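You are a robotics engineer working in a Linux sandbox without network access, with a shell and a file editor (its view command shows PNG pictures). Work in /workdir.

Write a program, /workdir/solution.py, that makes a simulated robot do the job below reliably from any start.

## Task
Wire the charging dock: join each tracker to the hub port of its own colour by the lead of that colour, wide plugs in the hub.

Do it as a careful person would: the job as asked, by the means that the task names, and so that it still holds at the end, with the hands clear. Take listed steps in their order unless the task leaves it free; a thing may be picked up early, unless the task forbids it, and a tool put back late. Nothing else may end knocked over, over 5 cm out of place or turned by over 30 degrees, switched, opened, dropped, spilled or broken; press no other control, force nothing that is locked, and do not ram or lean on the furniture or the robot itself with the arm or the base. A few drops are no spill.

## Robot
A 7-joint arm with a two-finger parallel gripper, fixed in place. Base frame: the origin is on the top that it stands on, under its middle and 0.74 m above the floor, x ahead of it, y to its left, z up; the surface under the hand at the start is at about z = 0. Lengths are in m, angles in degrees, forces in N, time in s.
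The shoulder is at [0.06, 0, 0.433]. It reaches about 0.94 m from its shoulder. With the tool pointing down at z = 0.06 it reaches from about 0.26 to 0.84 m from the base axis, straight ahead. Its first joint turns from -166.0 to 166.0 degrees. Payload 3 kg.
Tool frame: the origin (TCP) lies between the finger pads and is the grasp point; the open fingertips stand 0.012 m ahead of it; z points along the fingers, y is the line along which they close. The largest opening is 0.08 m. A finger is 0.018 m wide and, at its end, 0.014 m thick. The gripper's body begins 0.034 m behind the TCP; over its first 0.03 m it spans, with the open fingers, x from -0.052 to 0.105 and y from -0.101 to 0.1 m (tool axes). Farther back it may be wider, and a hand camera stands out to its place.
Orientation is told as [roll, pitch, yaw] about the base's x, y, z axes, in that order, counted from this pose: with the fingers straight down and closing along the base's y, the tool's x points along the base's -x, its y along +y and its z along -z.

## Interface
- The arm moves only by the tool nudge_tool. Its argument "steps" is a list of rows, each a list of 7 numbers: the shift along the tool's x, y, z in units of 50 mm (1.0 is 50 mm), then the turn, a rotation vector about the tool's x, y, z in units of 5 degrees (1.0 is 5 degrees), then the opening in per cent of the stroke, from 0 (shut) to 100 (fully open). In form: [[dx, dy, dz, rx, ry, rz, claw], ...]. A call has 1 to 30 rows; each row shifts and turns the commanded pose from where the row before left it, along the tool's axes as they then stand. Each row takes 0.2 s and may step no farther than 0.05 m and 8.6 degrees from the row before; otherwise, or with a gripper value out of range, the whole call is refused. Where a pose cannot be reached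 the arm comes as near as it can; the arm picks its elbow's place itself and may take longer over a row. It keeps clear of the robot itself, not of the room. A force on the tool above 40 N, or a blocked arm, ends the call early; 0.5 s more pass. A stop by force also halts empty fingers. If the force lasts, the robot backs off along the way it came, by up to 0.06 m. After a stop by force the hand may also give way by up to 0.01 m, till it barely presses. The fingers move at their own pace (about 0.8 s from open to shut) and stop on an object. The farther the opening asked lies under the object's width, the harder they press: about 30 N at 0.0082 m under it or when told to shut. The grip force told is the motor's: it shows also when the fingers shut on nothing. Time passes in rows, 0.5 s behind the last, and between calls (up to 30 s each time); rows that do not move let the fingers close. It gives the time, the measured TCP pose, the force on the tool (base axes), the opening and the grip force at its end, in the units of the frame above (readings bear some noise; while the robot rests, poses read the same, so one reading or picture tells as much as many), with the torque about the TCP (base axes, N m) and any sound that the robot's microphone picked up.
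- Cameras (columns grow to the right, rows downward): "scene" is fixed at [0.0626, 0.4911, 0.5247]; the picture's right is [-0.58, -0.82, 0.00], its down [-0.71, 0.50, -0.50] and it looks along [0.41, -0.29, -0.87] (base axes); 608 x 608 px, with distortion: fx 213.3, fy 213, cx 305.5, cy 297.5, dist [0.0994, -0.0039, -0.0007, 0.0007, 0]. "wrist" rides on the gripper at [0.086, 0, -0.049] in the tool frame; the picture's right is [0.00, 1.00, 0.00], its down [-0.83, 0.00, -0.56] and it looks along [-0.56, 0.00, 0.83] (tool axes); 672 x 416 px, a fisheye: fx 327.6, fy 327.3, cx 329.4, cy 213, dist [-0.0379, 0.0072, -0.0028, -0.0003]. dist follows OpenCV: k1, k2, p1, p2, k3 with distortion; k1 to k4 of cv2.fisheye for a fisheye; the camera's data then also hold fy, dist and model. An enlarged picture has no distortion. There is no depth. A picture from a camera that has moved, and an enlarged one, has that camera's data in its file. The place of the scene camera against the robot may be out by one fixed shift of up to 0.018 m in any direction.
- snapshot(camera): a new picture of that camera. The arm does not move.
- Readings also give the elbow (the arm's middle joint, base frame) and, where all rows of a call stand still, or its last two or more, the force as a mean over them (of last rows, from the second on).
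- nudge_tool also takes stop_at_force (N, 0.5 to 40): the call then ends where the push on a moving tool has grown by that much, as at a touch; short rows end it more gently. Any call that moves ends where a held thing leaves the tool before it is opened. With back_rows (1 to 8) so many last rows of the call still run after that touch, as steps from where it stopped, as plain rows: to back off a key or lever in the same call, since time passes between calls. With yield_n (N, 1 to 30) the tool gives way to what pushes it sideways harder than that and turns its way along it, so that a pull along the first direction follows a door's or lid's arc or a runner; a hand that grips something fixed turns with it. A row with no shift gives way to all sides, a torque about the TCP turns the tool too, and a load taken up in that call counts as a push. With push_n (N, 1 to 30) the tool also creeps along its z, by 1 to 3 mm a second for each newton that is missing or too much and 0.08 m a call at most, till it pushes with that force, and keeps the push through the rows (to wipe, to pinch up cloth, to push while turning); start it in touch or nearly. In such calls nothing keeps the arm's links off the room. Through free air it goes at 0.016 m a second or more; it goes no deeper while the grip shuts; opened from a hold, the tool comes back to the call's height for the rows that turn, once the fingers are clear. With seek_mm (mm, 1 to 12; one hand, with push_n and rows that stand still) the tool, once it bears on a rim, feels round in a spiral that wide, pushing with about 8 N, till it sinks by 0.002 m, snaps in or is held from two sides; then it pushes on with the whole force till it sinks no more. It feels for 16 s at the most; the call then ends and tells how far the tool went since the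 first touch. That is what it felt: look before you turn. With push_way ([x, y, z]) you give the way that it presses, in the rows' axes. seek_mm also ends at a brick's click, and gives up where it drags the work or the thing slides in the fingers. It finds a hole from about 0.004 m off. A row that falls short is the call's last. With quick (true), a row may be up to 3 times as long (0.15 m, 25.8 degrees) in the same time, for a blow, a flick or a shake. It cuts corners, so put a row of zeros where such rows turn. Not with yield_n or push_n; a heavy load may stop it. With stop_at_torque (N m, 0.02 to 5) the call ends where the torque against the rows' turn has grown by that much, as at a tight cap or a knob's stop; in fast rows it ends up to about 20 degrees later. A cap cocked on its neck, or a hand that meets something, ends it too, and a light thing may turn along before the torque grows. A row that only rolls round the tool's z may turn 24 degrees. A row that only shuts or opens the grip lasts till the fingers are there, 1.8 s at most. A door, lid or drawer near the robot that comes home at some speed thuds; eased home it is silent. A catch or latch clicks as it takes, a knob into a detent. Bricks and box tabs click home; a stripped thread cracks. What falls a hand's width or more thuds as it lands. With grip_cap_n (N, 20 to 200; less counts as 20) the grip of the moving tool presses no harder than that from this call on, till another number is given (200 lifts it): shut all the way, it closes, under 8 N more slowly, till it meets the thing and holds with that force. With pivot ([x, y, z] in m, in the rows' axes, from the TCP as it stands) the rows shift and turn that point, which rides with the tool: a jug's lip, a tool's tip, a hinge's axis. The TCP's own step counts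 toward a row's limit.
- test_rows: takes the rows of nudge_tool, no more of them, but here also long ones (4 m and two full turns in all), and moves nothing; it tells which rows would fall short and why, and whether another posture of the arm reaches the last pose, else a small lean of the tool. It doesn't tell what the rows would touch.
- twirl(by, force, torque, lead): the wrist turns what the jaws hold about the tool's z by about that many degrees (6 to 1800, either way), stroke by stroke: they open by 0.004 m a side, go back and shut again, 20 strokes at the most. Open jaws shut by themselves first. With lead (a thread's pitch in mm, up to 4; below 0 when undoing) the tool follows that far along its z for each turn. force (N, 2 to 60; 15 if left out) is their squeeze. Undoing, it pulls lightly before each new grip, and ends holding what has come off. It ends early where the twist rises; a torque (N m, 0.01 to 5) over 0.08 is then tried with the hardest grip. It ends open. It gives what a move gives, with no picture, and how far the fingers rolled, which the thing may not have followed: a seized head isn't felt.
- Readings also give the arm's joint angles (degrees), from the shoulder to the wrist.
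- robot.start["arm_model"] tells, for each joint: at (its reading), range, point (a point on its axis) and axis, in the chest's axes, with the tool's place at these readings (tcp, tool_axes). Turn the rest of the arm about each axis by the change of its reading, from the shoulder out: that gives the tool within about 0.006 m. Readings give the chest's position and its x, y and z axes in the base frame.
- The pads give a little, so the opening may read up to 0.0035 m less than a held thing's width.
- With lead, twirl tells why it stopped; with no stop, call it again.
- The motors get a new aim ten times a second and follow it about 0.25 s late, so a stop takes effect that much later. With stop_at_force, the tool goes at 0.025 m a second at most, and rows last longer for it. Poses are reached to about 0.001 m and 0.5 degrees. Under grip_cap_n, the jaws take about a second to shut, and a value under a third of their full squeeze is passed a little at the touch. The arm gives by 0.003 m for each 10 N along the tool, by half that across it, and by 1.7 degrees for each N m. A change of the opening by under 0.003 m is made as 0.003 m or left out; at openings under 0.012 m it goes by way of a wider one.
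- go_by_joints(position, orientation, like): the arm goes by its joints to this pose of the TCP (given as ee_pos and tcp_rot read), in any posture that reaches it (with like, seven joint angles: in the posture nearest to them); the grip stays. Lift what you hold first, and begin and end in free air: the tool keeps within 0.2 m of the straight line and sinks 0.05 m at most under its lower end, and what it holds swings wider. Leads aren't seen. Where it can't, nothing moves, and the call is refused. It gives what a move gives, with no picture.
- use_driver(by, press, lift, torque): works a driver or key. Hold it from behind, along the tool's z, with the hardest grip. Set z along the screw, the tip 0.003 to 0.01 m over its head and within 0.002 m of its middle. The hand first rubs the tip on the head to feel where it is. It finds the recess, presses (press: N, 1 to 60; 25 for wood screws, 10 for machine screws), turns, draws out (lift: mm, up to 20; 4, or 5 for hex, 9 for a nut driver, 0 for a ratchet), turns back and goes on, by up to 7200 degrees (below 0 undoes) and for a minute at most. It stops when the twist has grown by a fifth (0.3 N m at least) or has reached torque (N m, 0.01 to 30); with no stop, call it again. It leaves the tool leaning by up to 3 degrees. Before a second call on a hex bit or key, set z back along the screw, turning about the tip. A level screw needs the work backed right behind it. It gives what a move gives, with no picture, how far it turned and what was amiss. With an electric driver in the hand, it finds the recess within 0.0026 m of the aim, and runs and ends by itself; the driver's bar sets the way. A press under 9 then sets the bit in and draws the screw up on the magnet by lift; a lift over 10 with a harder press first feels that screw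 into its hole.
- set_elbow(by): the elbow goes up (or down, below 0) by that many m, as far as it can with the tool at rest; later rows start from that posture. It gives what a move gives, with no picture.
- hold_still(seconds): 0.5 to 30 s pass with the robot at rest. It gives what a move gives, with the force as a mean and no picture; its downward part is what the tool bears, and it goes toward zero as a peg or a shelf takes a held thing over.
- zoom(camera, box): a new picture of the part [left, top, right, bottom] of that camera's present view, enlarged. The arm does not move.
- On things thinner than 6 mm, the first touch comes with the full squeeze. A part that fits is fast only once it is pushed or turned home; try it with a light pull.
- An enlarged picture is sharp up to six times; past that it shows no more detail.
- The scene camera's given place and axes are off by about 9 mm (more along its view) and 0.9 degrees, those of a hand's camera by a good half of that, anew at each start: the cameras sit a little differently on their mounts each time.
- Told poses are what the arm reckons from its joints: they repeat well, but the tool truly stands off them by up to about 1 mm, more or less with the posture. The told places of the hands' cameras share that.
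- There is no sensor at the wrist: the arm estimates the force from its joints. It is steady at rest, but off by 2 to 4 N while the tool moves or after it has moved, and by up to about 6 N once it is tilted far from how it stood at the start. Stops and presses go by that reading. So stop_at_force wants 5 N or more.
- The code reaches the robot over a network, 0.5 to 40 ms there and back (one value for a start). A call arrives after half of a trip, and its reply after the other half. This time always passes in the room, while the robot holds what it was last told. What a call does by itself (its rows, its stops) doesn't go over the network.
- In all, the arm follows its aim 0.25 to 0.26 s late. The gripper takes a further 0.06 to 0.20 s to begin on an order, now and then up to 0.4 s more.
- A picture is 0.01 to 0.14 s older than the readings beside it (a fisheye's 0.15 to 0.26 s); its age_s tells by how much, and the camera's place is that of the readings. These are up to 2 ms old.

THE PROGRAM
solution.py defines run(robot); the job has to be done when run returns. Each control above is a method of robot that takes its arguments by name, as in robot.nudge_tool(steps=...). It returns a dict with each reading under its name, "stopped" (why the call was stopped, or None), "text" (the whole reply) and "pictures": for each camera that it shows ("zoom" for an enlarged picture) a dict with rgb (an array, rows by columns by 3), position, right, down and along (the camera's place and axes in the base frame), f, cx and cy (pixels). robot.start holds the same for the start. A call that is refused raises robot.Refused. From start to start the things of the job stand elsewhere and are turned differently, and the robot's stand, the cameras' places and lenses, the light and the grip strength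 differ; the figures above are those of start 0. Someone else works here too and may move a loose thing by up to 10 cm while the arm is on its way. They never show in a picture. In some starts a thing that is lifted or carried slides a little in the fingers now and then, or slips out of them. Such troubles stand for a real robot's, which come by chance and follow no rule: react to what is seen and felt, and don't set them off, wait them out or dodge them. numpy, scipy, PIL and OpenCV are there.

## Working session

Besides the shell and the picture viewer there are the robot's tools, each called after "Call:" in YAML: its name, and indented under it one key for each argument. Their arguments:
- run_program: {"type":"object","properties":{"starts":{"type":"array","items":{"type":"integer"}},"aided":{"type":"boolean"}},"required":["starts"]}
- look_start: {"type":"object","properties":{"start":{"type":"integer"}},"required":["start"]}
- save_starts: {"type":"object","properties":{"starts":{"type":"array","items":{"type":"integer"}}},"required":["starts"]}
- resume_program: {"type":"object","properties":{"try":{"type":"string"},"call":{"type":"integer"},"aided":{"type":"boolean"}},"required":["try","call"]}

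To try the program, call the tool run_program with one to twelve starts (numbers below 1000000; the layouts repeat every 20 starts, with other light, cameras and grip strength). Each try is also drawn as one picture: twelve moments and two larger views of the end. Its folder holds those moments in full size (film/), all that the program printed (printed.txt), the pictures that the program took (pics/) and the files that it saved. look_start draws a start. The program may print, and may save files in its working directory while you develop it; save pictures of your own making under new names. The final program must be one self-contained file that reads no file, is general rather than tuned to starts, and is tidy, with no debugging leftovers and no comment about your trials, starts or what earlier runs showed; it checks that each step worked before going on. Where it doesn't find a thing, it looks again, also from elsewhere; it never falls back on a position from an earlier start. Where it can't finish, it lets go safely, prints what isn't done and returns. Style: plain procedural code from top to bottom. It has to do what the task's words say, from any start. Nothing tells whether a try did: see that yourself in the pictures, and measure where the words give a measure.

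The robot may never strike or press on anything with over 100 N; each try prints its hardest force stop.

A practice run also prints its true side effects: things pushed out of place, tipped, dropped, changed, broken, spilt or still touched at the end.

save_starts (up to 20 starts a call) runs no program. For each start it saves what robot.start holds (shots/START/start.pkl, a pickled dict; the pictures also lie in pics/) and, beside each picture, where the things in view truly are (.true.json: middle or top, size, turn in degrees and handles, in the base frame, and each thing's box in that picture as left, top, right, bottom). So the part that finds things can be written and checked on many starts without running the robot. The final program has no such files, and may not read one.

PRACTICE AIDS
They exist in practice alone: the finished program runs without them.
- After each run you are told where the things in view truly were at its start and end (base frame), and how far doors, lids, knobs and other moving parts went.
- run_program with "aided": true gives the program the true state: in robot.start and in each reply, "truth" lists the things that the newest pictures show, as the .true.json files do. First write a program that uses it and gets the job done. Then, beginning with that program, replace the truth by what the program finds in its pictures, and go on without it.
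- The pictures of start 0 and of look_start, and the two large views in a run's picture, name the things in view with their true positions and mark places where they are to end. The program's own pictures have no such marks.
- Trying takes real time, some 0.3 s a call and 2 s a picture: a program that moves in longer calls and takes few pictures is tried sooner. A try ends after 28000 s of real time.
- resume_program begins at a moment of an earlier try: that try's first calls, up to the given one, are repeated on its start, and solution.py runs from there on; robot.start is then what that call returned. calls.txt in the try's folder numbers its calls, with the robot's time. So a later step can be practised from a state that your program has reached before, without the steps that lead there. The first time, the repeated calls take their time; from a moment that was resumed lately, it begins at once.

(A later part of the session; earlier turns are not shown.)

```bash
cd /workdir; ls; wc -l src/*.py; cat src/a_base.py src/b_arm.py
```

```text
MUJOCO_LOG.TXT
__pycache__
dev
pics
runs
shots
solution.py
src
start0
  155 src/a_base.py
  118 src/b_arm.py
  214 src/c_dock.py
  208 src/d_plugs.py
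  250 src/e_bench.py
  251 src/f_grip.py
  409 src/g_run.py
 1605 total
"""Wire the charging dock: each lead joins the hub port and the tracker of its colour."""
import functools
import itertools

import cv2
import numpy as np
from scipy import ndimage
from scipy.optimize import least_squares, linear_sum_assignment
from scipy.spatial.transform import Rotation

UP = np.array([0.0, 0.0, 1.0])
COLOURS = ("red", "yellow", "green", "blue", "white")
HUES = {"red": 3.0, "yellow": 52.0, "green": 125.0, "blue": 217.0}

# The dock's build, in its own frame: x along it, y out of the ports' face, z up from the bench.
HUB_PITCH = 0.029
HUB_TOP = 0.0562
LABEL_WIDTH = 0.0222
TOP_LABEL_Y = (-0.0019, -0.0226)
FRONT_LABEL_Z = (0.0448, 0.0532)
PORT_Z = 0.034
RIMS = {"wide": (0.0139, 0.0063), "narrow": (0.0097, 0.0043)}
FIRST_TRACKER, TRACKER_PITCH = 0.118, 0.072

# The plugs' build: the body's width and thickness, the tip's lead on the body's middle, and where that middle rests.
BODY = {"wide": (0.0158, 0.009), "narrow": (0.0118, 0.009), "on edge": (0.009, 0.013)}
TIP = {"wide": 0.0225, "narrow": 0.020}
SHOULDER = -0.013
COLLAR_HOLD = SHOULDER - 0.0106
COLLAR_END = -0.0225
LYING_Z = 0.0045
SEATED_Y = 0.0147
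CORD_LENGTH, CORD_STEP = 0.34, 0.004

# Held by more cord than this, a plug can only be dragged.
STIFF_CORD = 0.065

# Once the dock is measured, all places are told in its frame. WAY leads into the ports.
WAY = np.array([0.0, -1.0, 0.0])
WAY_YAW = -np.pi / 2
NOSE_UP = np.cross(WAY, UP)
CARRY_Z = 0.09
MAP_CORNER, MAP_CELL, MAP_SHAPE = np.array([-0.42, 0.0]), 0.001, (300, 840)

# How much it matters to catch a bit of a loose cord, of a plug, or of a cord that is plugged in.
LOOSE, THICK, TIED = 0.24, 0.48, 0.6
MOST_TRIES, MOST_RESEATS, MOST_STEPS = 30, 9, 120

# The robot's build: the corner of the plate that it stands on, and its hand in the tool frame.
PLATE_CORNER = np.array([0.156, 0.221, 0.101])
FINGERTIP = 0.012
CAMERA_AT = np.array([0.0855, 0.0, -0.0495])
FINGER_THICKNESS = 0.014
TOOL_DOWN = np.diag([-1.0, 1.0, -1.0])


def unit(v):
    return v / (np.linalg.norm(v, axis=-1, keepdims=True) + 1e-12)


def spin(rotvec):
    return Rotation.from_rotvec(rotvec).as_matrix()


def heading(angle):
    return np.array([np.cos(angle), np.sin(angle), 0.0])


def angle_between(a, b):
    return np.degrees(np.linalg.norm(Rotation.from_matrix(a.T @ b).as_rotvec()))


# ---------------------------------------------------------------- cameras

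def make_view(picture, mount=None):
    """A picture with its camera; mount holds the shift, turn and focal error found by calibration."""
    view = dict(picture)
    view["told_axes"] = Rotation.from_matrix(np.array([picture[k] for k in ("right", "down", "along")]).T).as_matrix()
    return mounted(view, np.zeros(7) if mount is None else mount)


def mounted(view, mount):
    told = view["told_axes"]
    return dict(view, axes=told @ spin(mount[3:6]), centre=view["position"] + told @ mount[:3],
                focal=view["f"] * (1 + mount[6]))


def lens_radius(view, tangent):
    """Distance from the picture's middle, in focal lengths, of a ray that has this tangent."""
    k = view.get("dist")
    if k is None:
        return tangent
    if view["model"] == "fisheye":
        a = np.arctan(tangent)
        return a * np.polyval([k[3], k[2], k[1], k[0], 1.0], a * a)
    return tangent * np.polyval([k[1], k[0], 1.0], tangent * tangent)


def project(view, points):
    q = (points - view["centre"]) @ view["axes"]
    xy = q[..., :2] / np.maximum(q[..., 2:], 1e-3)
    if view.get("dist") is not None:
        r = np.linalg.norm(xy, axis=-1, keepdims=True) + 1e-9
        xy = xy * lens_radius(view, r) / r
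    return xy * view["focal"] + [view["cx"], view["cy"]]


def rays(view, pixels):
    xy = (np.asarray(pixels, float) - [view["cx"], view["cy"]]) / view["focal"]
    if view.get("dist") is not None:
        tangents = np.tan(np.linspace(0, 1.3 if view["model"] == "fisheye" else 1.15, 400))
        r = np.linalg.norm(xy, axis=-1, keepdims=True) + 1e-9
        xy = xy * np.interp(r, lens_radius(view, tangents), tangents) / r
    return np.concatenate([xy, np.ones_like(xy[..., :1])], -1) @ view["axes"].T


def on_level(view, pixels, z):
    d = rays(view, pixels)
    return view["centre"] + d * (z - view["centre"][2]) / np.minimum(d[..., 2:], -1e-3)


def in_picture(view, pixels, margin=4):
    rows, columns = view["rgb"].shape[:2]
    return (pixels.min(-1) > margin) & (pixels[..., 0] < columns - margin) & (pixels[..., 1] < rows - margin)


def sample(image, pixels):
    """The picture's values at pixels of any shape (..., 2)."""
    flat = pixels.reshape(-1, 2).astype(np.float32)
    padded = np.resize(flat, (len(flat) // 1024 + 1, 1024, 2))
    values = cv2.remap(image, padded[..., 0], padded[..., 1], cv2.INTER_LINEAR, borderMode=cv2.BORDER_REPLICATE)
    return values.reshape(-1, *image.shape[2:])[:len(flat)].reshape(pixels.shape[:-1] + image.shape[2:])


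def balanced(rgb):
    """The picture without its colour cast, as floats. What was burnt out stays white."""
    image = rgb.astype(np.float32)
    some = image[::6, ::6].reshape(-1, 3)
    top = some.max(1)
    grey = some[(top > 50) & (top < 250) & (some.min(1) > 0.65 * top)]
    if len(grey) > 50:
        cast = np.median(grey / grey.mean(1, keepdims=True), axis=0)
        image = np.minimum(image * (cast.max() / cast), 255)
    return image


def hue_and_strength(image):
    """The hue and saturation of a balanced picture. Yellow pales where red and green are both burnt out, so there it counts double."""
    hue, strength, value = cv2.split(cv2.cvtColor(image, cv2.COLOR_RGB2HSV))
    burnt = np.clip((image[..., :2].min(-1) - 240) / 12, 0, 1)
    return hue, np.maximum(strength, np.minimum(strength * (1 + burnt), 0.45)) * np.clip(value / 40, 0, 1)


def near_hue(hue, colour):
    return np.abs((hue - HUES[colour] + 180) % 360 - 180) < 24


# ---------------------------------------------------------------- the arm

def tool_axes(way, tilt, roll=0.0):
    """Fingers leaning by tilt degrees from straight down toward the level direction way, camera ahead, rolled about way."""
    t = np.radians(tilt)
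    x, z = way * np.cos(t) + UP * np.sin(t), way * np.sin(t) - UP * np.cos(t)
    return spin(way * np.radians(roll)) @ np.array([x, np.cross(z, x), z]).T


def bearing(axes):
    """How far the hand is turned from facing along WAY. The wrist's end stops lie near half a turn."""
    return np.arctan2(axes[0, 0], -axes[1, 0])


def tcp_of(tip, axes):
    """The TCP's place with the fingertips' middle at tip."""
    return tip - FINGERTIP * axes[:, 2]


def note(arm, reply):
    """Keep the readings of a reply, in the frame that the arm works in."""
    arm["reply"] = reply
    arm["pos"] = (np.array(reply["ee_pos"], float) - arm["origin"]) @ arm["frame"]
    arm["axes"] = arm["frame"].T @ Rotation.from_euler("xyz", reply["tcp_rot"], degrees=True).as_matrix() @ TOOL_DOWN
    arm["width"] = reply["gripper_width"]
    arm["popped"] |= "pop" in str(reply.get("heard", ""))
    arm["snapped"] |= "snap" in str(reply.get("heard", ""))
    if reply["stopped"] or "aim" not in arm:
        arm["aim"], arm["aim_axes"] = arm["pos"], arm["axes"]
    return reply


def work_from(arm, origin, frame):
    """Leave the base frame for one with this origin and these axes."""
    arm["aim"], arm["aim_axes"] = (arm["aim"] - origin) @ frame, frame.T @ arm["aim_axes"]
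    arm["origin"], arm["frame"] = origin, frame
    note(arm, arm["reply"])


def leg(pos=None, axes=None, opening=None, step=0.045, rows=1):
    """One stretch of a move; what is left out stays as it is."""
    return pos, axes, opening, step, rows


def rows_of(arm, legs, most_turn):
    """The rows that run these legs, and the commanded pose and opening after each."""
    rows, aims = [], []
    pos, axes, opening = arm["aim"], arm["aim_axes"], arm["opening"]
    for to, to_axes, to_opening, step, least in legs:
        to, to_axes = pos if to is None else to, axes if to_axes is None else to_axes
        opening = opening if to_opening is None else to_opening
        halfway = [((pos + to) / 2, tool_axes(WAY, 14))] if abs(bearing(to_axes) - bearing(axes)) > 3 else []
        for end, end_axes in halfway + [(to, to_axes)]:
            turn = Rotation.from_matrix(axes.T @ end_axes).as_rotvec()
            count = int(np.ceil(max(least, np.linalg.norm(end - pos) / step, np.degrees(np.linalg.norm(turn)) / most_turn)))
            shift = (end - pos) / count
            for _ in range(count):
                rows.append(np.r_[axes.T @ shift / 0.05, np.degrees(turn) / count / 5, opening / 0.0008].tolist())
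                pos, axes = pos + shift, axes @ spin(turn / count)
                aims.append((pos, axes, opening))
    return rows, aims


def in_reach(arm, *poses):
    """Whether the arm could pass through these poses in turn."""
    if any(abs(bearing(axes)) > 2.8 for _, axes in poses):
        return False
    rows, _ = rows_of(arm, [leg(pos, axes, step=1.0) for pos, axes in poses], 60)
    return "every row is in reach" in arm["robot"].test_rows(steps=rows)["text"]


def move(arm, *legs, **options):
    """Run the legs, in as few calls as may be. False where the arm was stopped."""
    rows, aims = rows_of(arm, legs, 8.3)
    for first in range(0, len(rows), 30):
        arm["aim"], arm["aim_axes"], arm["opening"] = aims[min(first + 30, len(rows)) - 1]
        if note(arm, arm["robot"].nudge_tool(steps=rows[first:first + 30], **options))["stopped"]:
            return False
    return True


def fly(arm, *legs):
    """A move that ends in free air, where the measured pose has to agree with the commanded one."""
    done = move(arm, *legs)
    arrived = np.linalg.norm(arm["pos"] - arm["aim"]) < 0.004 and angle_between(arm["axes"], arm["aim_axes"]) < 2.5
    share = 0.6 if arrived else 1.0
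    arm["aim"] = arm["aim"] + share * (arm["pos"] - arm["aim"])
    arm["aim_axes"] = arm["aim_axes"] @ spin(share * Rotation.from_matrix(arm["aim_axes"].T @ arm["axes"]).as_rotvec())
    return done and arrived


def above(pos, z=CARRY_Z):
    return np.array([pos[0], pos[1], z])


def rise(arm):
    """The legs, if any, that bring the hand straight up to where it may travel."""
    return [leg(above(arm["aim"]), step=0.025)] if arm["aim"][2] < CARRY_Z - 0.01 else []


def look(arm, size=None, middle=(330, 208)):
    """A picture from the hand: the whole of it, or a square of that size enlarged."""
    if size is None:
        picture = arm["robot"].snapshot(camera="wrist")["pictures"]["wrist"]
    else:
        left, top = int(np.clip(middle[0] - size / 2, 0, 672 - size)), int(np.clip(middle[1] - size / 2, 0, 416 - size))
        picture = arm["robot"].zoom(camera="wrist", box=[left, top, left + size, top + size])["pictures"]["zoom"]
    view = make_view(picture, arm["mount"])
    return dict(view, centre=(view["centre"] - arm["origin"]) @ arm["frame"], axes=arm["frame"].T @ view["axes"],
                tool=arm["pos"], tool_axes=arm["axes"])


def camera_to(arm, place, way, tilt):
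    """Bring the hand's camera to that place and let the arm come to rest."""
    axes = tool_axes(way, tilt)
    return fly(arm, *rise(arm), leg(place - axes @ CAMERA_AT, axes), leg())
```

```bash
cd /workdir; cat src/d_plugs.py
```

```text
# ---------------------------------------------------------------- seeing plugs

def plug_frames(poses):
    """For poses (x, y, z, yaw, pitch) of a plug's body: its axes toward the tip, to the side and up, as rows."""
    cy, sy, cp, sp = np.cos(poses[..., 3]), np.sin(poses[..., 3]), np.cos(poses[..., 4]), np.sin(poses[..., 4])
    return np.stack([np.stack(row, -1) for row in ((cp * cy, cp * sy, sp), (-sy, cy, 0 * cy), (-sp * cy, -sp * sy, cp))], -2)


@functools.lru_cache(maxsize=None)
def plug_outline(width, thickness, pinch=0.0):
    """Points on the outline of a plug's body and collar, for each side that it is seen from, and their normals.

    Pinch is how much of the body's rear half the pads hide on either side."""
    half, top = width / 2, thickness / 2 - 0.0008
    points = np.zeros((3, 3, 32, 3))
    for ahead, aside in itertools.product((-1, 0, 1), repeat=2):
        marks = []
        for side in (-1, 1):
            level = -top if side == aside else top
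            marks += [(a, side * (half - pinch * (a < 0.002)), level) for a in np.linspace(-0.011, 0.011, 7)]
            marks += [(a, side * (0.0034 + (a - SHOULDER) / 9), 0) for a in (-0.016, -0.018, -0.020)]
            marks += [(SHOULDER, side * (half - b), -top if ahead < 0 else top) for b in (0.0014, 0.0018, 0.0022)]
            marks += [(-SHOULDER, side * b * half, 0.0005 if ahead > 0 else top) for b in (0.15, 0.4, 0.6)]
        points[ahead + 1, aside + 1] = marks
    normals = [normal for side in (-1, 1) for normal in [(0, side, 0)] * 10 + [(-1, 0, 0)] * 3 + [(1, 0, 0)] * 3]
    return points, np.array(normals, float)


def plug_scores(view, evidence, outline, poses, gap, either_way=False):
    """How well the picture shows a plug at each pose, up to 1, by probes that gap inside and outside its outline."""
    frames = plug_frames(poses)
    toward = np.einsum("nij,nj->ni", frames, unit(view["centre"] - poses[:, :3]))
    facing = (toward[:, :2] > 0.1).astype(int) - (toward[:, :2] < -0.1) + 1
    points, normals = outline[0][facing[:, 0], facing[:, 1]], outline[1]
    probes = np.concatenate([points - normals * gap, points + normals * gap], 1)
    inner, outer = np.split(sample(evidence, project(view, probes @ frames + poses[:, None, :3])), 2, 1)
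    contrast = np.abs(inner - outer) if either_way else inner - outer
    return np.tanh(1.5 * np.maximum(contrast, -0.2)).mean(1) / np.tanh(1.5)


def softened(view, evidence, point, blur):
    """The part of the evidence round a point, blurred by that length, with the view that belongs to it."""
    scale = view["focal"] / ((point - view["centre"]) @ view["axes"][:, 2])
    shrink = max(1.0, blur * scale / 2)
    half = int(0.04 * scale / shrink)
    corner = project(view, point) - half * shrink
    part = cv2.warpAffine(evidence, np.c_[np.eye(2) * shrink, corner], (2 * half, 2 * half),
                          flags=cv2.INTER_LINEAR | cv2.WARP_INVERSE_MAP, borderMode=cv2.BORDER_REPLICATE)
    part_view = dict(view, focal=view["focal"] / shrink, cx=(view["cx"] - corner[0]) / shrink, cy=(view["cy"] - corner[1]) / shrink)
    return part_view, cv2.GaussianBlur(part, (0, 0), max(0.3, blur * scale / shrink))


def level_play(x, y, yaw):
    """The likely changes of a plug's pose that keep it level, as rows."""
    return np.array([[x, 0, 0, 0, 0], [0, y, 0, 0, 0], [0, 0, 0, yaw, 0]])


def fit_plug(sights, outline, first, play, gaps, stiffness=0.0, either_way=False):
    """The best pose that the rows of play lead to from the first one, by random search in a shrinking cloud: (score, pose).

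    A sight is a view with its evidence."""
    random = np.random.default_rng(0)
    middle, spread, pose = np.zeros(len(play)), np.eye(len(play)), first
    for gap in gaps:
        soft = [softened(*sight, pose[:3], 0.5 * gap) for sight in sights]
        for _ in range(2):
            shares = random.multivariate_normal(middle, spread, 50 * len(play), method="eigh")
            scores = np.mean([plug_scores(*sight, outline, first + shares @ play, gap, either_way) for sight in soft], 0)
            best = shares[np.argsort(stiffness * (shares ** 2).sum(1) - scores)[:len(shares) // 10]]
            middle, spread = best.mean(0), 0.3 * spread + np.cov(best.T)
        pose = first + middle @ play
    return float(np.mean([plug_scores(*sight, outline, pose[None], 0.0008, either_way) for sight in sights])), pose


def lead_evidence(view, distance):
    """For each colour a picture that is 0 on the bench and about 1 on a lead of that colour at that distance."""
    scale = view["focal"] / distance
    image = cv2.GaussianBlur(balanced(view["rgb"]), (0, 0), 0.7)
    hue, strength = hue_and_strength(image)
    strength = np.maximum(strength - 0.08, 0)
    near = np.ones((int(0.0015 * scale) | 1,) * 2, np.uint8)
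    coloured = strength / np.maximum(cv2.dilate(strength, near), 0.25)
    evidence = {name: coloured * near_hue(hue, name) for name in HUES}
    light = np.log(image.min(2) + 8)
    size = max(8, int(len(light) / scale / 0.002))
    small, taken = (cv2.resize(a, (size, size), interpolation=cv2.INTER_AREA) for a in (light, coloured))
    bench = np.maximum(cv2.morphologyEx(small + 9 * (taken > 0.1).astype(np.float32), cv2.MORPH_OPEN, np.ones((13, 13), np.uint8)),
                       cv2.medianBlur((small * 40).astype(np.uint8), 21) / np.float32(40))
    above = np.maximum(light - cv2.resize(bench, light.shape[::-1]) - 0.03, 0) * (strength < 0.1)
    evidence["white"] = above / np.maximum(cv2.dilate(above, near), 0.13)
    evidence["light"] = light / 0.2
    return evidence


def white_cords(light, coloured, scale):
    """A picture that is about 1 on thin bright lines with darker, colourless bench on both sides."""
    shrink = min(1.0, 1 / (0.0006 * scale))
    small, taken = (cv2.resize(a, None, fx=shrink, fy=shrink, interpolation=cv2.INTER_AREA) for a in (light, coloured))
    taken = 5 * np.clip(taken * 6 - 1, 0, 1)
    y, x = np.mgrid[-14:15, -14:15] / (scale * shrink)
    ridge = np.zeros_like(small)
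    for angle in np.arange(10) * np.pi / 10:
        along, across = x * np.cos(angle) + y * np.sin(angle), y * np.cos(angle) - x * np.sin(angle)
        strips = [np.exp(-(along / 0.003) ** 2 - ((across - offset) / 0.0006) ** 2) for offset in (0, -0.0034, 0.0034)]
        middle, left, right = (cv2.filter2D(small + sign * taken, -1, strip / strip.sum()) for strip, sign in zip(strips, (-1, 1, 1)))
        ridge = np.maximum(ridge, middle - np.maximum(left, right))
    return np.minimum(cv2.resize(ridge, light.shape[::-1]) / 0.675, 1)


def hide(view, image, corners):
    """Blank the part of a picture that a convex body with these corners covers."""
    pixels = np.clip(project(view, np.asarray(corners)), -8000, 8000).astype(np.int32)
    cv2.fillConvexPoly(image, cv2.convexHull(pixels), 0)


def box_corners(xs, ys, zs):
    return np.array(list(itertools.product(xs, ys, zs)), float)


def bench_evidence(view):
    """The evidence of a picture from above. Its layer clear is 0 where the dock or the hand hides the bench.

    Under cords it has a layer for each colour that leaves out the bench's pale patches, and with them the white plugs."""
    evidence = lead_evidence(view, view["centre"][2])
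    clear = np.ones_like(evidence["light"])
    hide(view, clear, box_corners((-0.30, 0.30), (-0.2, 0.0005), (0, HUB_TOP)))
    hide(view, clear, box_corners((-0.05, 0.011), (-0.11, 0.11), (-0.03, 0.013)) @ view["tool_axes"].T + view["tool"])
    cords = {name: evidence[name] * clear for name in HUES}
    cords["white"] = clear * white_cords(evidence["light"], np.max([evidence[name] for name in HUES], 0), view["focal"] / view["centre"][2])
    return dict(evidence, clear=clear, cords=cords)


def find_plugs(view, evidence, colour, seats):
    """The loose plugs that the evidence of one colour shows; seats are the places of this colour's seated plugs.

    A pale patch of the bench may pass for a white plug, but has no cord."""
    loose = evidence[colour] * evidence["clear"]
    for x in seats:
        hide(view, loose, box_corners((x - 0.009, x + 0.009), (0, 0.032), (0.030, 0.038)))
    scale = view["focal"] / view["centre"][2]
    solid = (cv2.GaussianBlur(loose, (0, 0), 0.0006 * scale) > 0.5).astype(np.uint8)
    depth = cv2.distanceTransform(solid, cv2.DIST_L2, 3) / scale
    turns, shifts = (g.ravel() for g in np.meshgrid(np.radians(np.arange(0, 360, 10)), np.arange(-3, 4) * 0.003))
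    thinner = 0.0004 + 1.2 / scale if colour == "white" else -0.0004
    found = []
    for _ in range(10 if colour == "white" else 4):
        row, column = np.unravel_index(depth.argmax(), depth.shape)
        if depth[row, column] < 0.0034:
            break
        cv2.circle(depth, (int(column), int(row)), int(0.016 * scale), 0, -1)
        point = on_level(view, [column, row], 0.007)
        poses = np.c_[point[:2] + shifts[:, None] * np.c_[np.cos(turns), np.sin(turns)], 0 * turns + LYING_Z, turns, 0 * turns]
        soft = softened(view, loose, point, 0.001)
        fits = {}
        for shape, (width, thickness) in BODY.items():
            outline = plug_outline(round(width - thinner, 4), thickness)
            scores = plug_scores(*soft, outline, poses, 0.002)
            fits[shape] = (0.0, None)
            if scores.max() > 0.4:
                fits[shape] = fit_plug([(view, loose)], outline, poses[scores.argmax()], level_play(0.0015, 0.0015, 0.08), (0.0012, 0.0006))
        shape = max(fits, key=lambda name: fits[name][0])
        score, pose = fits[shape]
        if score > 0.4 and (colour != "white" or score > 0.68 or follow_cord(view, evidence, colour, pose, lying, 0.03)[2].sum() > 3):
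            found.append({"colour": colour, "score": score, "pose": pose, "on edge": shape == "on edge",
                          "wideness": fits["wide"][0] - fits["narrow"][0]})
    return found


def hanging(places):
    """The places, each at the height at which a cord from a seated plug would pass it."""
    return np.concatenate([places[..., :2], np.interp(places[..., 1:2], (0.045, 0.09, 0.16), (PORT_Z, 0.025, 0.005))], -1)


def lying(places):
    return np.concatenate([places[..., :2], np.full_like(places[..., :1], 0.004)], -1)


def cord_layer(view, evidence, colour, without):
    """The evidence of one colour's cord, blanked along these places."""
    layer = evidence["cords"][colour].copy()
    for place in without:
        hide(view, layer, place + box_corners((-0.0035, 0.0035), (-0.0035, 0.0035), (0,)))
    return layer


def follow_cord(view, evidence, colour, pose, level, length, without=(), gap=0.04):
    """Trace the cord of a plug at this pose, up to a longer gap than that: its places, its directions, and where it is seen."""
    soft = cv2.GaussianBlur(cord_layer(view, evidence, colour, without), (0, 0), 0.001 * view["focal"] / view["centre"][2])
    rear = pose[:3] + COLLAR_END * heading(pose[3])
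    start = on_level(view, project(view, rear), level(rear)[2])
    bends = np.linspace(-0.24, 0.24, 7)
    paths, scores = np.array([[[start[0], start[1], pose[3] + np.pi, 1.0]]]), np.zeros(1)
    for _ in range(int(length / CORD_STEP)):
        angles = (paths[:, -1, 2:3] + bends).ravel()
        places = np.repeat(paths[:, -1, :2], len(bends), 0) + CORD_STEP * np.c_[np.cos(angles), np.sin(angles)]
        pixels = project(view, level(places))
        in_view = in_picture(view, pixels) & (sample(evidence["clear"], pixels) > 0.5)
        seen = sample(soft, pixels) * in_view
        totals = (scores[:, None] - 3 * bends ** 2).ravel() + np.where(in_view, np.minimum(1.5 * seen, 0.8), 0.4 * (places[:, 1] > 0.01))
        order = np.argsort(-totals)
        unlike = np.unique(np.round(np.c_[places / 0.0015, angles / 0.08])[order], axis=0, return_index=True)[1]
        kept = order[np.sort(unlike)[:400]]
        paths, scores = np.concatenate([paths[kept // len(bends)], np.c_[places, angles, seen][kept, None]], 1), totals[kept]
    shown = np.flatnonzero(paths[0, :, 3] > 0.45)
    path = paths[0, :shown[np.argmax(np.diff(shown, append=np.inf) > gap / CORD_STEP)] + 1]
    return level(path[:, :2]), path[:, 2], path[:, 3] > 0.45
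```

```bash
cd /workdir; cat src/e_bench.py
```

```text
# ---------------------------------------------------------------- keeping track of the bench

def missing(bench, colour):
    return [kind for kind in TIP if (colour, kind) not in bench["seated"]]


def seats(bench, colour):
    return [bench["ports"][colour, kind] for kind in TIP if (colour, kind) in bench["seated"]]


def port_of(plug):
    return plug["colour"], plug["kind"]


def mate_of(port):
    return port[0], "wide" if port[1] == "narrow" else "narrow"


def lost_ports(bench):
    return [port for port in bench["ports"] if port not in bench["seated"] and port not in map(port_of, bench["plugs"])]


@functools.lru_cache(maxsize=None)
def map_points():
    columns, rows = np.meshgrid(np.arange(MAP_SHAPE[1]), np.arange(MAP_SHAPE[0]))
    return np.stack([MAP_CORNER[0] + columns * MAP_CELL, MAP_CORNER[1] + rows * MAP_CELL, 0 * rows + 0.003], -1)


def plainly_seen(view, evidence, point, margin):
    """Whether a place on the bench lies in the picture with that much room round it, and not behind the hand."""
    pixels = project(view, point + margin * box_corners((-1, 1), (0, 1), (0,)))
    ahead = project(view, point + margin * WAY)
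    return in_picture(view, np.vstack([pixels, ahead])).all() and sample(evidence["clear"], pixels).min() > 0.5


def update_plugs(bench, view, evidence, colour):
    """Merge what a picture shows of a colour's loose plugs with what was known of them."""
    kinds = missing(bench, colour)
    fresh = [plug for plug in find_plugs(view, evidence, colour, seats(bench, colour))
             if plainly_seen(view, evidence, plug["pose"][:3], 0.012) and abs(plug["pose"][0]) < 0.40 and plug["pose"][1] < 0.29]
    older = [plug for plug in bench["plugs"] if plug["colour"] == colour and not plainly_seen(view, evidence, plug["pose"][:3], 0.02)]
    for plug in older:
        plug["score"] = min(plug["score"], 0.7)
    kept = []
    for plug in sorted(fresh + older, key=lambda p: -p["score"]):
        if len(kept) < len(kinds) and all(np.linalg.norm(plug["pose"][:2] - other["pose"][:2]) > 0.011 for other in kept):
            kept.append(plug)
    kept.sort(key=lambda p: -p["wideness"])
    if len(kept) == 1 and kept[0]["wideness"] < 0:
        kinds = kinds[-1:]
    for plug, kind in zip(kept, kinds):
        plug["kind"] = kind
    bench["plugs"] = [plug for plug in bench["plugs"] if plug["colour"] != colour] + kept


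def look_down(arm, bench, x, y, height, size):
    """Take a picture from straight above a place and enter the leads and plugs in it: (view, evidence)."""
    camera_to(arm, np.array([x, y, height]), WAY, np.clip(np.degrees(np.arctan2(y + 0.01, height)), 22, 32))
    view = look(arm, size, (330, 170))
    evidence = bench_evidence(view)
    pixels = project(view, map_points())
    seen = in_picture(view, pixels) & (sample(evidence["clear"], pixels) > 0.9)
    for colour in COLOURS:
        bench["map"][colour][seen] = sample(evidence["cords"][colour], pixels[seen]) > 0.55
        if missing(bench, colour):
            update_plugs(bench, view, evidence, colour)
    return view, evidence


def along_the_dock(arm, bench, count):
    """Places spread along the row of ports, the nearer end first."""
    places = np.linspace(min(bench["ports"].values()) + 0.03, max(bench["ports"].values()), count)
    return places if arm["pos"][0] < places.mean() else places[::-1]


def survey(arm, bench, closely=False):
    """Look over the whole bench in front of the dock."""
    bench["plugs"] = []
    if not closely:
        for x in along_the_dock(arm, bench, 3):
            look_down(arm, bench, x, 0.14, 0.27, 330)
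    else:
        for y in (0.06, 0.17):
            for x in along_the_dock(arm, bench, 4):
                look_down(arm, bench, 1.15 * x, y, 0.21, 320)
    print("survey", [(p["colour"][0] + p["kind"][0], round(p["score"], 2), *(p["pose"][:2] * 1000).round().astype(int).tolist(), round((np.degrees(p["pose"][3]) + 270) % 360 - 180)) for p in bench["plugs"]])  #dbg


def inspect(arm, bench, plug):
    """Look at a plug from right above: (plug, view, evidence), or None where it isn't there any more."""
    for _ in range(3):
        place = plug["pose"][:3]
        x, y, _ = place - 0.025 * heading(plug["pose"][3])
        view, evidence = look_down(arm, bench, x, np.clip(y, 0.075, 0.19), 0.21, 330)
        near = [other for other in bench["plugs"]
                if other["colour"] == plug["colour"] and plainly_seen(view, evidence, other["pose"][:3], 0.012)]
        if not near:
            return None
        plug = min(near, key=lambda other: np.linalg.norm(other["pose"][:3] - place) + 0.03 * (other["kind"] != plug["kind"]))
        if np.linalg.norm(plug["pose"][:3] - place) < 0.025:
            break
    return plug, view, evidence


def guess_plug(arm, bench, port):
    """Follow the cord of a plug that doesn't show from its other end, and take the plug to lie where the cord is lost to view.

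    Gives (plug, view, evidence), or None where the other end isn't known either."""
    ends = [plug["pose"] for plug in bench["plugs"] if port_of(plug) == mate_of(port)]
    if mate_of(port) in bench["seated"]:
        ends = [home_pose(bench, mate_of(port))]
    if not ends:
        return None
    end = ends[0]
    middle = np.mean(np.r_[map_points()[bench["map"][port[0]] > 0, 0], end[0]])
    x, y, _ = (np.clip(middle, end[0] - 0.1, end[0] + 0.1), 0.12, 0) + 0.025 * heading(2.0 * bench["tries"][port])
    view, evidence = look_down(arm, bench, x, y, 0.27, 400)
    places, directions, _ = follow_cord(view, evidence, port[0], end, lying, CORD_LENGTH, gap=0.15)
    pose = np.r_[places[-1, :2] - COLLAR_END * heading(directions[-1])[:2], LYING_Z, directions[-1], 0]
    return {"colour": port[0], "kind": port[1], "pose": pose, "score": 0.0, "on edge": False, "wideness": 0.0,
            "hidden cord": min(CORD_LENGTH - CORD_STEP * len(places), 0.08)}, view, evidence


def home_pose(bench, port):
    return np.array([bench["ports"][port], SEATED_Y, PORT_Z, WAY_YAW, 0])


def judge_seat(view, evidence, bench, port):
    """Enter whether a picture from above shows this plug in its port, and whether it stands proud or askew. Gives its pose."""
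    home, fits = home_pose(bench, port), []
    for turn in (0, -0.2, 0.2):
        score, pose = fit_plug([(view, evidence[port[0]])], plug_outline(*BODY[port[1]]), home + (-SEATED_Y * turn, 0, 0, turn, 0),
                               level_play(0.0007, 0.003, 0.04), (0.0012, 0.0006))
        fits.append((score - abs(turn) / 2, pose))
    score, pose = max(fits, key=lambda fit: fit[0])
    askew = pose[3] - WAY_YAW
    print("seat", *port, round(score, 2), ((pose - home) * 1000).round(1))  #dbg
    bench["seated"].discard(port)
    bench["proud"].discard(port)
    if score > 0.45 and abs(pose[0] + pose[1] * askew - home[0]) < 0.003 and pose[1] < TIP[port[1]] + 0.001:
        bench["seated"].add(port)
        bench["plugs"] = [plug for plug in bench["plugs"] if port_of(plug) != port]
        if pose[1] > bench["limits"][port] or abs(askew) > 0.12 + 0.06 * bench["reseated"][port]:
            bench["proud"].add(port)
    return pose


def look_at_seat(arm, bench, port):
    return judge_seat(*look_down(arm, bench, bench["ports"][port], 0.06, 0.21, 380), bench, port)


def confirm_seat(arm, bench, port):
    """Look at a plug that was just pushed, and note how far out it may show from now on. It isn't home before it has snapped."""
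    bench["seated"].add(port)
    if arm["snapped"]:
        bench["limits"][port] = SEATED_Y + 0.003
    pose = look_at_seat(arm, bench, port)
    if port not in bench["proud"]:
        bench["limits"][port] = np.clip(pose[1], SEATED_Y - 0.0008, SEATED_Y + 0.0005) + 0.0025


def check_seats(arm, bench):
    """Look at every plug that should be seated, and once more from right above at those that don't seem to be."""
    ports, places = sorted(bench["seated"]), along_the_dock(arm, bench, 3)
    for x in places:
        near = [port for port in ports if places[np.abs(places - bench["ports"][port]).argmin()] == x]
        if near:
            view, evidence = look_down(arm, bench, x, 0.035, 0.22, 380)
            for port in near:
                judge_seat(view, evidence, bench, port)
    for port in ports:
        if port not in bench["seated"] - bench["proud"]:
            look_at_seat(arm, bench, port)
    arm["popped"] = False


# ---------------------------------------------------------------- choosing the next plug

def covering(bench, colour, place):
    """How much the lead of that colour, once plugged in, would be in the way of taking a plug at this place."""
    a, b = bench["ports"][colour, "wide"], bench["ports"][colour, "narrow"]
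    share = np.linspace(0, 1, 60)
    bow = np.c_[a + (b - a) * np.interp(share, (0, 0.14, 0.4, 0.6, 0.86, 1), (0, 0.02, 0.35, 0.65, 0.98, 1)),
                np.interp(share, (0, 0.4, 0.5, 0.6, 1), (0, 0.14, 0.155, 0.14, 0))]
    x, y = place[:2]
    beneath = np.exp(-(min(abs(x - a), abs(x - b)) / 0.035) ** 2) * np.interp(y, (0.05, 0.09), (1.5, 0))
    return np.exp(-(np.linalg.norm(bow - (x, y), axis=1).min() / 0.02) ** 2) + beneath


def in_bight(bench, colour, place):
    """Whether a place lies between the two strands of a lead whose ends are both loose."""
    corners = [(plug["pose"][:3] - back * heading(plug["pose"][3]))[:2]
               for plug in bench["plugs"] if plug["colour"] == colour for back in (0, CORD_LENGTH / 2)]
    return len(corners) == 4 and cv2.pointPolygonTest(cv2.convexHull(np.float32(corners)), tuple(map(float, place[:2])), False) > 0


def overlap(bench, plug, colour):
    """1 where the lead of that colour lies over this plug's cord close behind it, -1 where it passes beneath, else 0.

    The upper cord shows in a gap of the lower one."""
    middle = (plug["pose"][:2] - 0.04 * heading(plug["pose"][3])[:2] - MAP_CORNER) / MAP_CELL
    own, other = (cv2.getRectSubPix(bench["map"][name], (141, 141), middle.round().tolist()) for name in (plug["colour"], colour))
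    own_gaps, other_gaps = (cv2.morphologyEx(part, cv2.MORPH_BLACKHAT, cv2.getStructuringElement(cv2.MORPH_ELLIPSE, (25, 25)))
                            for part in (own, other))
    cells = (other * own_gaps - own * other_gaps)[25:-25, 25:-25].sum()
    return np.sign(cells) * (abs(cells) > 5)


def first_end_price(bench, plug):
    """The trouble of beginning a lead with this plug: its mate should not come to lie under the port, nor far across it.

    A narrow mate near the dock is easily rolled onto its edge by a cord that is led across it."""
    price = 3 * (plug["on edge"] and bench["tries"][port_of(plug)] > 0)
    for mate in bench["plugs"]:
        if port_of(mate) == mate_of(port_of(plug)):
            port, side = bench["ports"][port_of(plug)], np.sign(mate["pose"][0] - plug["pose"][0])
            gap, span = side * (mate["pose"][0] - port), side * (bench["ports"][port_of(mate)] - port)
            price += 2 * np.exp(-(gap / 0.045) ** 2) + (gap < 0) * (1.5 * (span > 0) - 6 * gap) + np.interp(gap, (-0.16, -0.11), (5, 0))
            price += (mate["kind"] == "narrow" and gap < -0.03) * np.interp(mate["pose"][1], (0.08, 0.12), (3, 0))
    near = np.linalg.norm(map_points()[::2, ::2] - plug["pose"][:3], axis=-1) < 0.018
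    return price + sum(layer[::2, ::2][near].sum() for name, layer in bench["map"].items() if name != plug["colour"]) / 40


def next_plug(bench):
    """Lead by lead from the hub outward, since finished leads crowd the bench before the hub.

    A plug that was just moved comes first. One that gives trouble waits, and so does a lead that another one lies on."""
    left = [plug for plug in bench["plugs"] if bench["tries"][port_of(plug)] < MOST_TRIES]
    pinned = {lower for upper, lower in bench["overlaps"] if not seats(bench, upper)}

    def rank(plug):
        middle = np.mean([other["pose"][0] for other in left if other["colour"] == plug["colour"]])
        tries = bench["tries"][port_of(plug)]
        return (port_of(plug) != bench["moved"], tries // 5 + (tries > 0 and plug["score"] < 0.5),
                -len(seats(bench, plug["colour"])), plug["colour"] in pinned, abs(middle), first_end_price(bench, plug))

    return min(left, key=rank, default=None)


def in_the_way(bench, plug):
    """A plug to lay aside before a lead is begun with this one: one that the lead would snare, or its mate right under the port."""
    colour, port = plug["colour"], bench["ports"][port_of(plug)]
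    others = [other for other in bench["plugs"] if bench["tries"][port_of(other)] < 2]
    snared = [other for other in others
              if other["colour"] != colour and in_bight(bench, colour, other["pose"]) and overlap(bench, other, colour) < 0]
    beneath = [other for other in others
               if port_of(other) == mate_of(port_of(plug)) and abs(other["pose"][0] - port) < 0.042 and other["pose"][1] < 0.085]
    return next(iter(snared + beneath), None)
```

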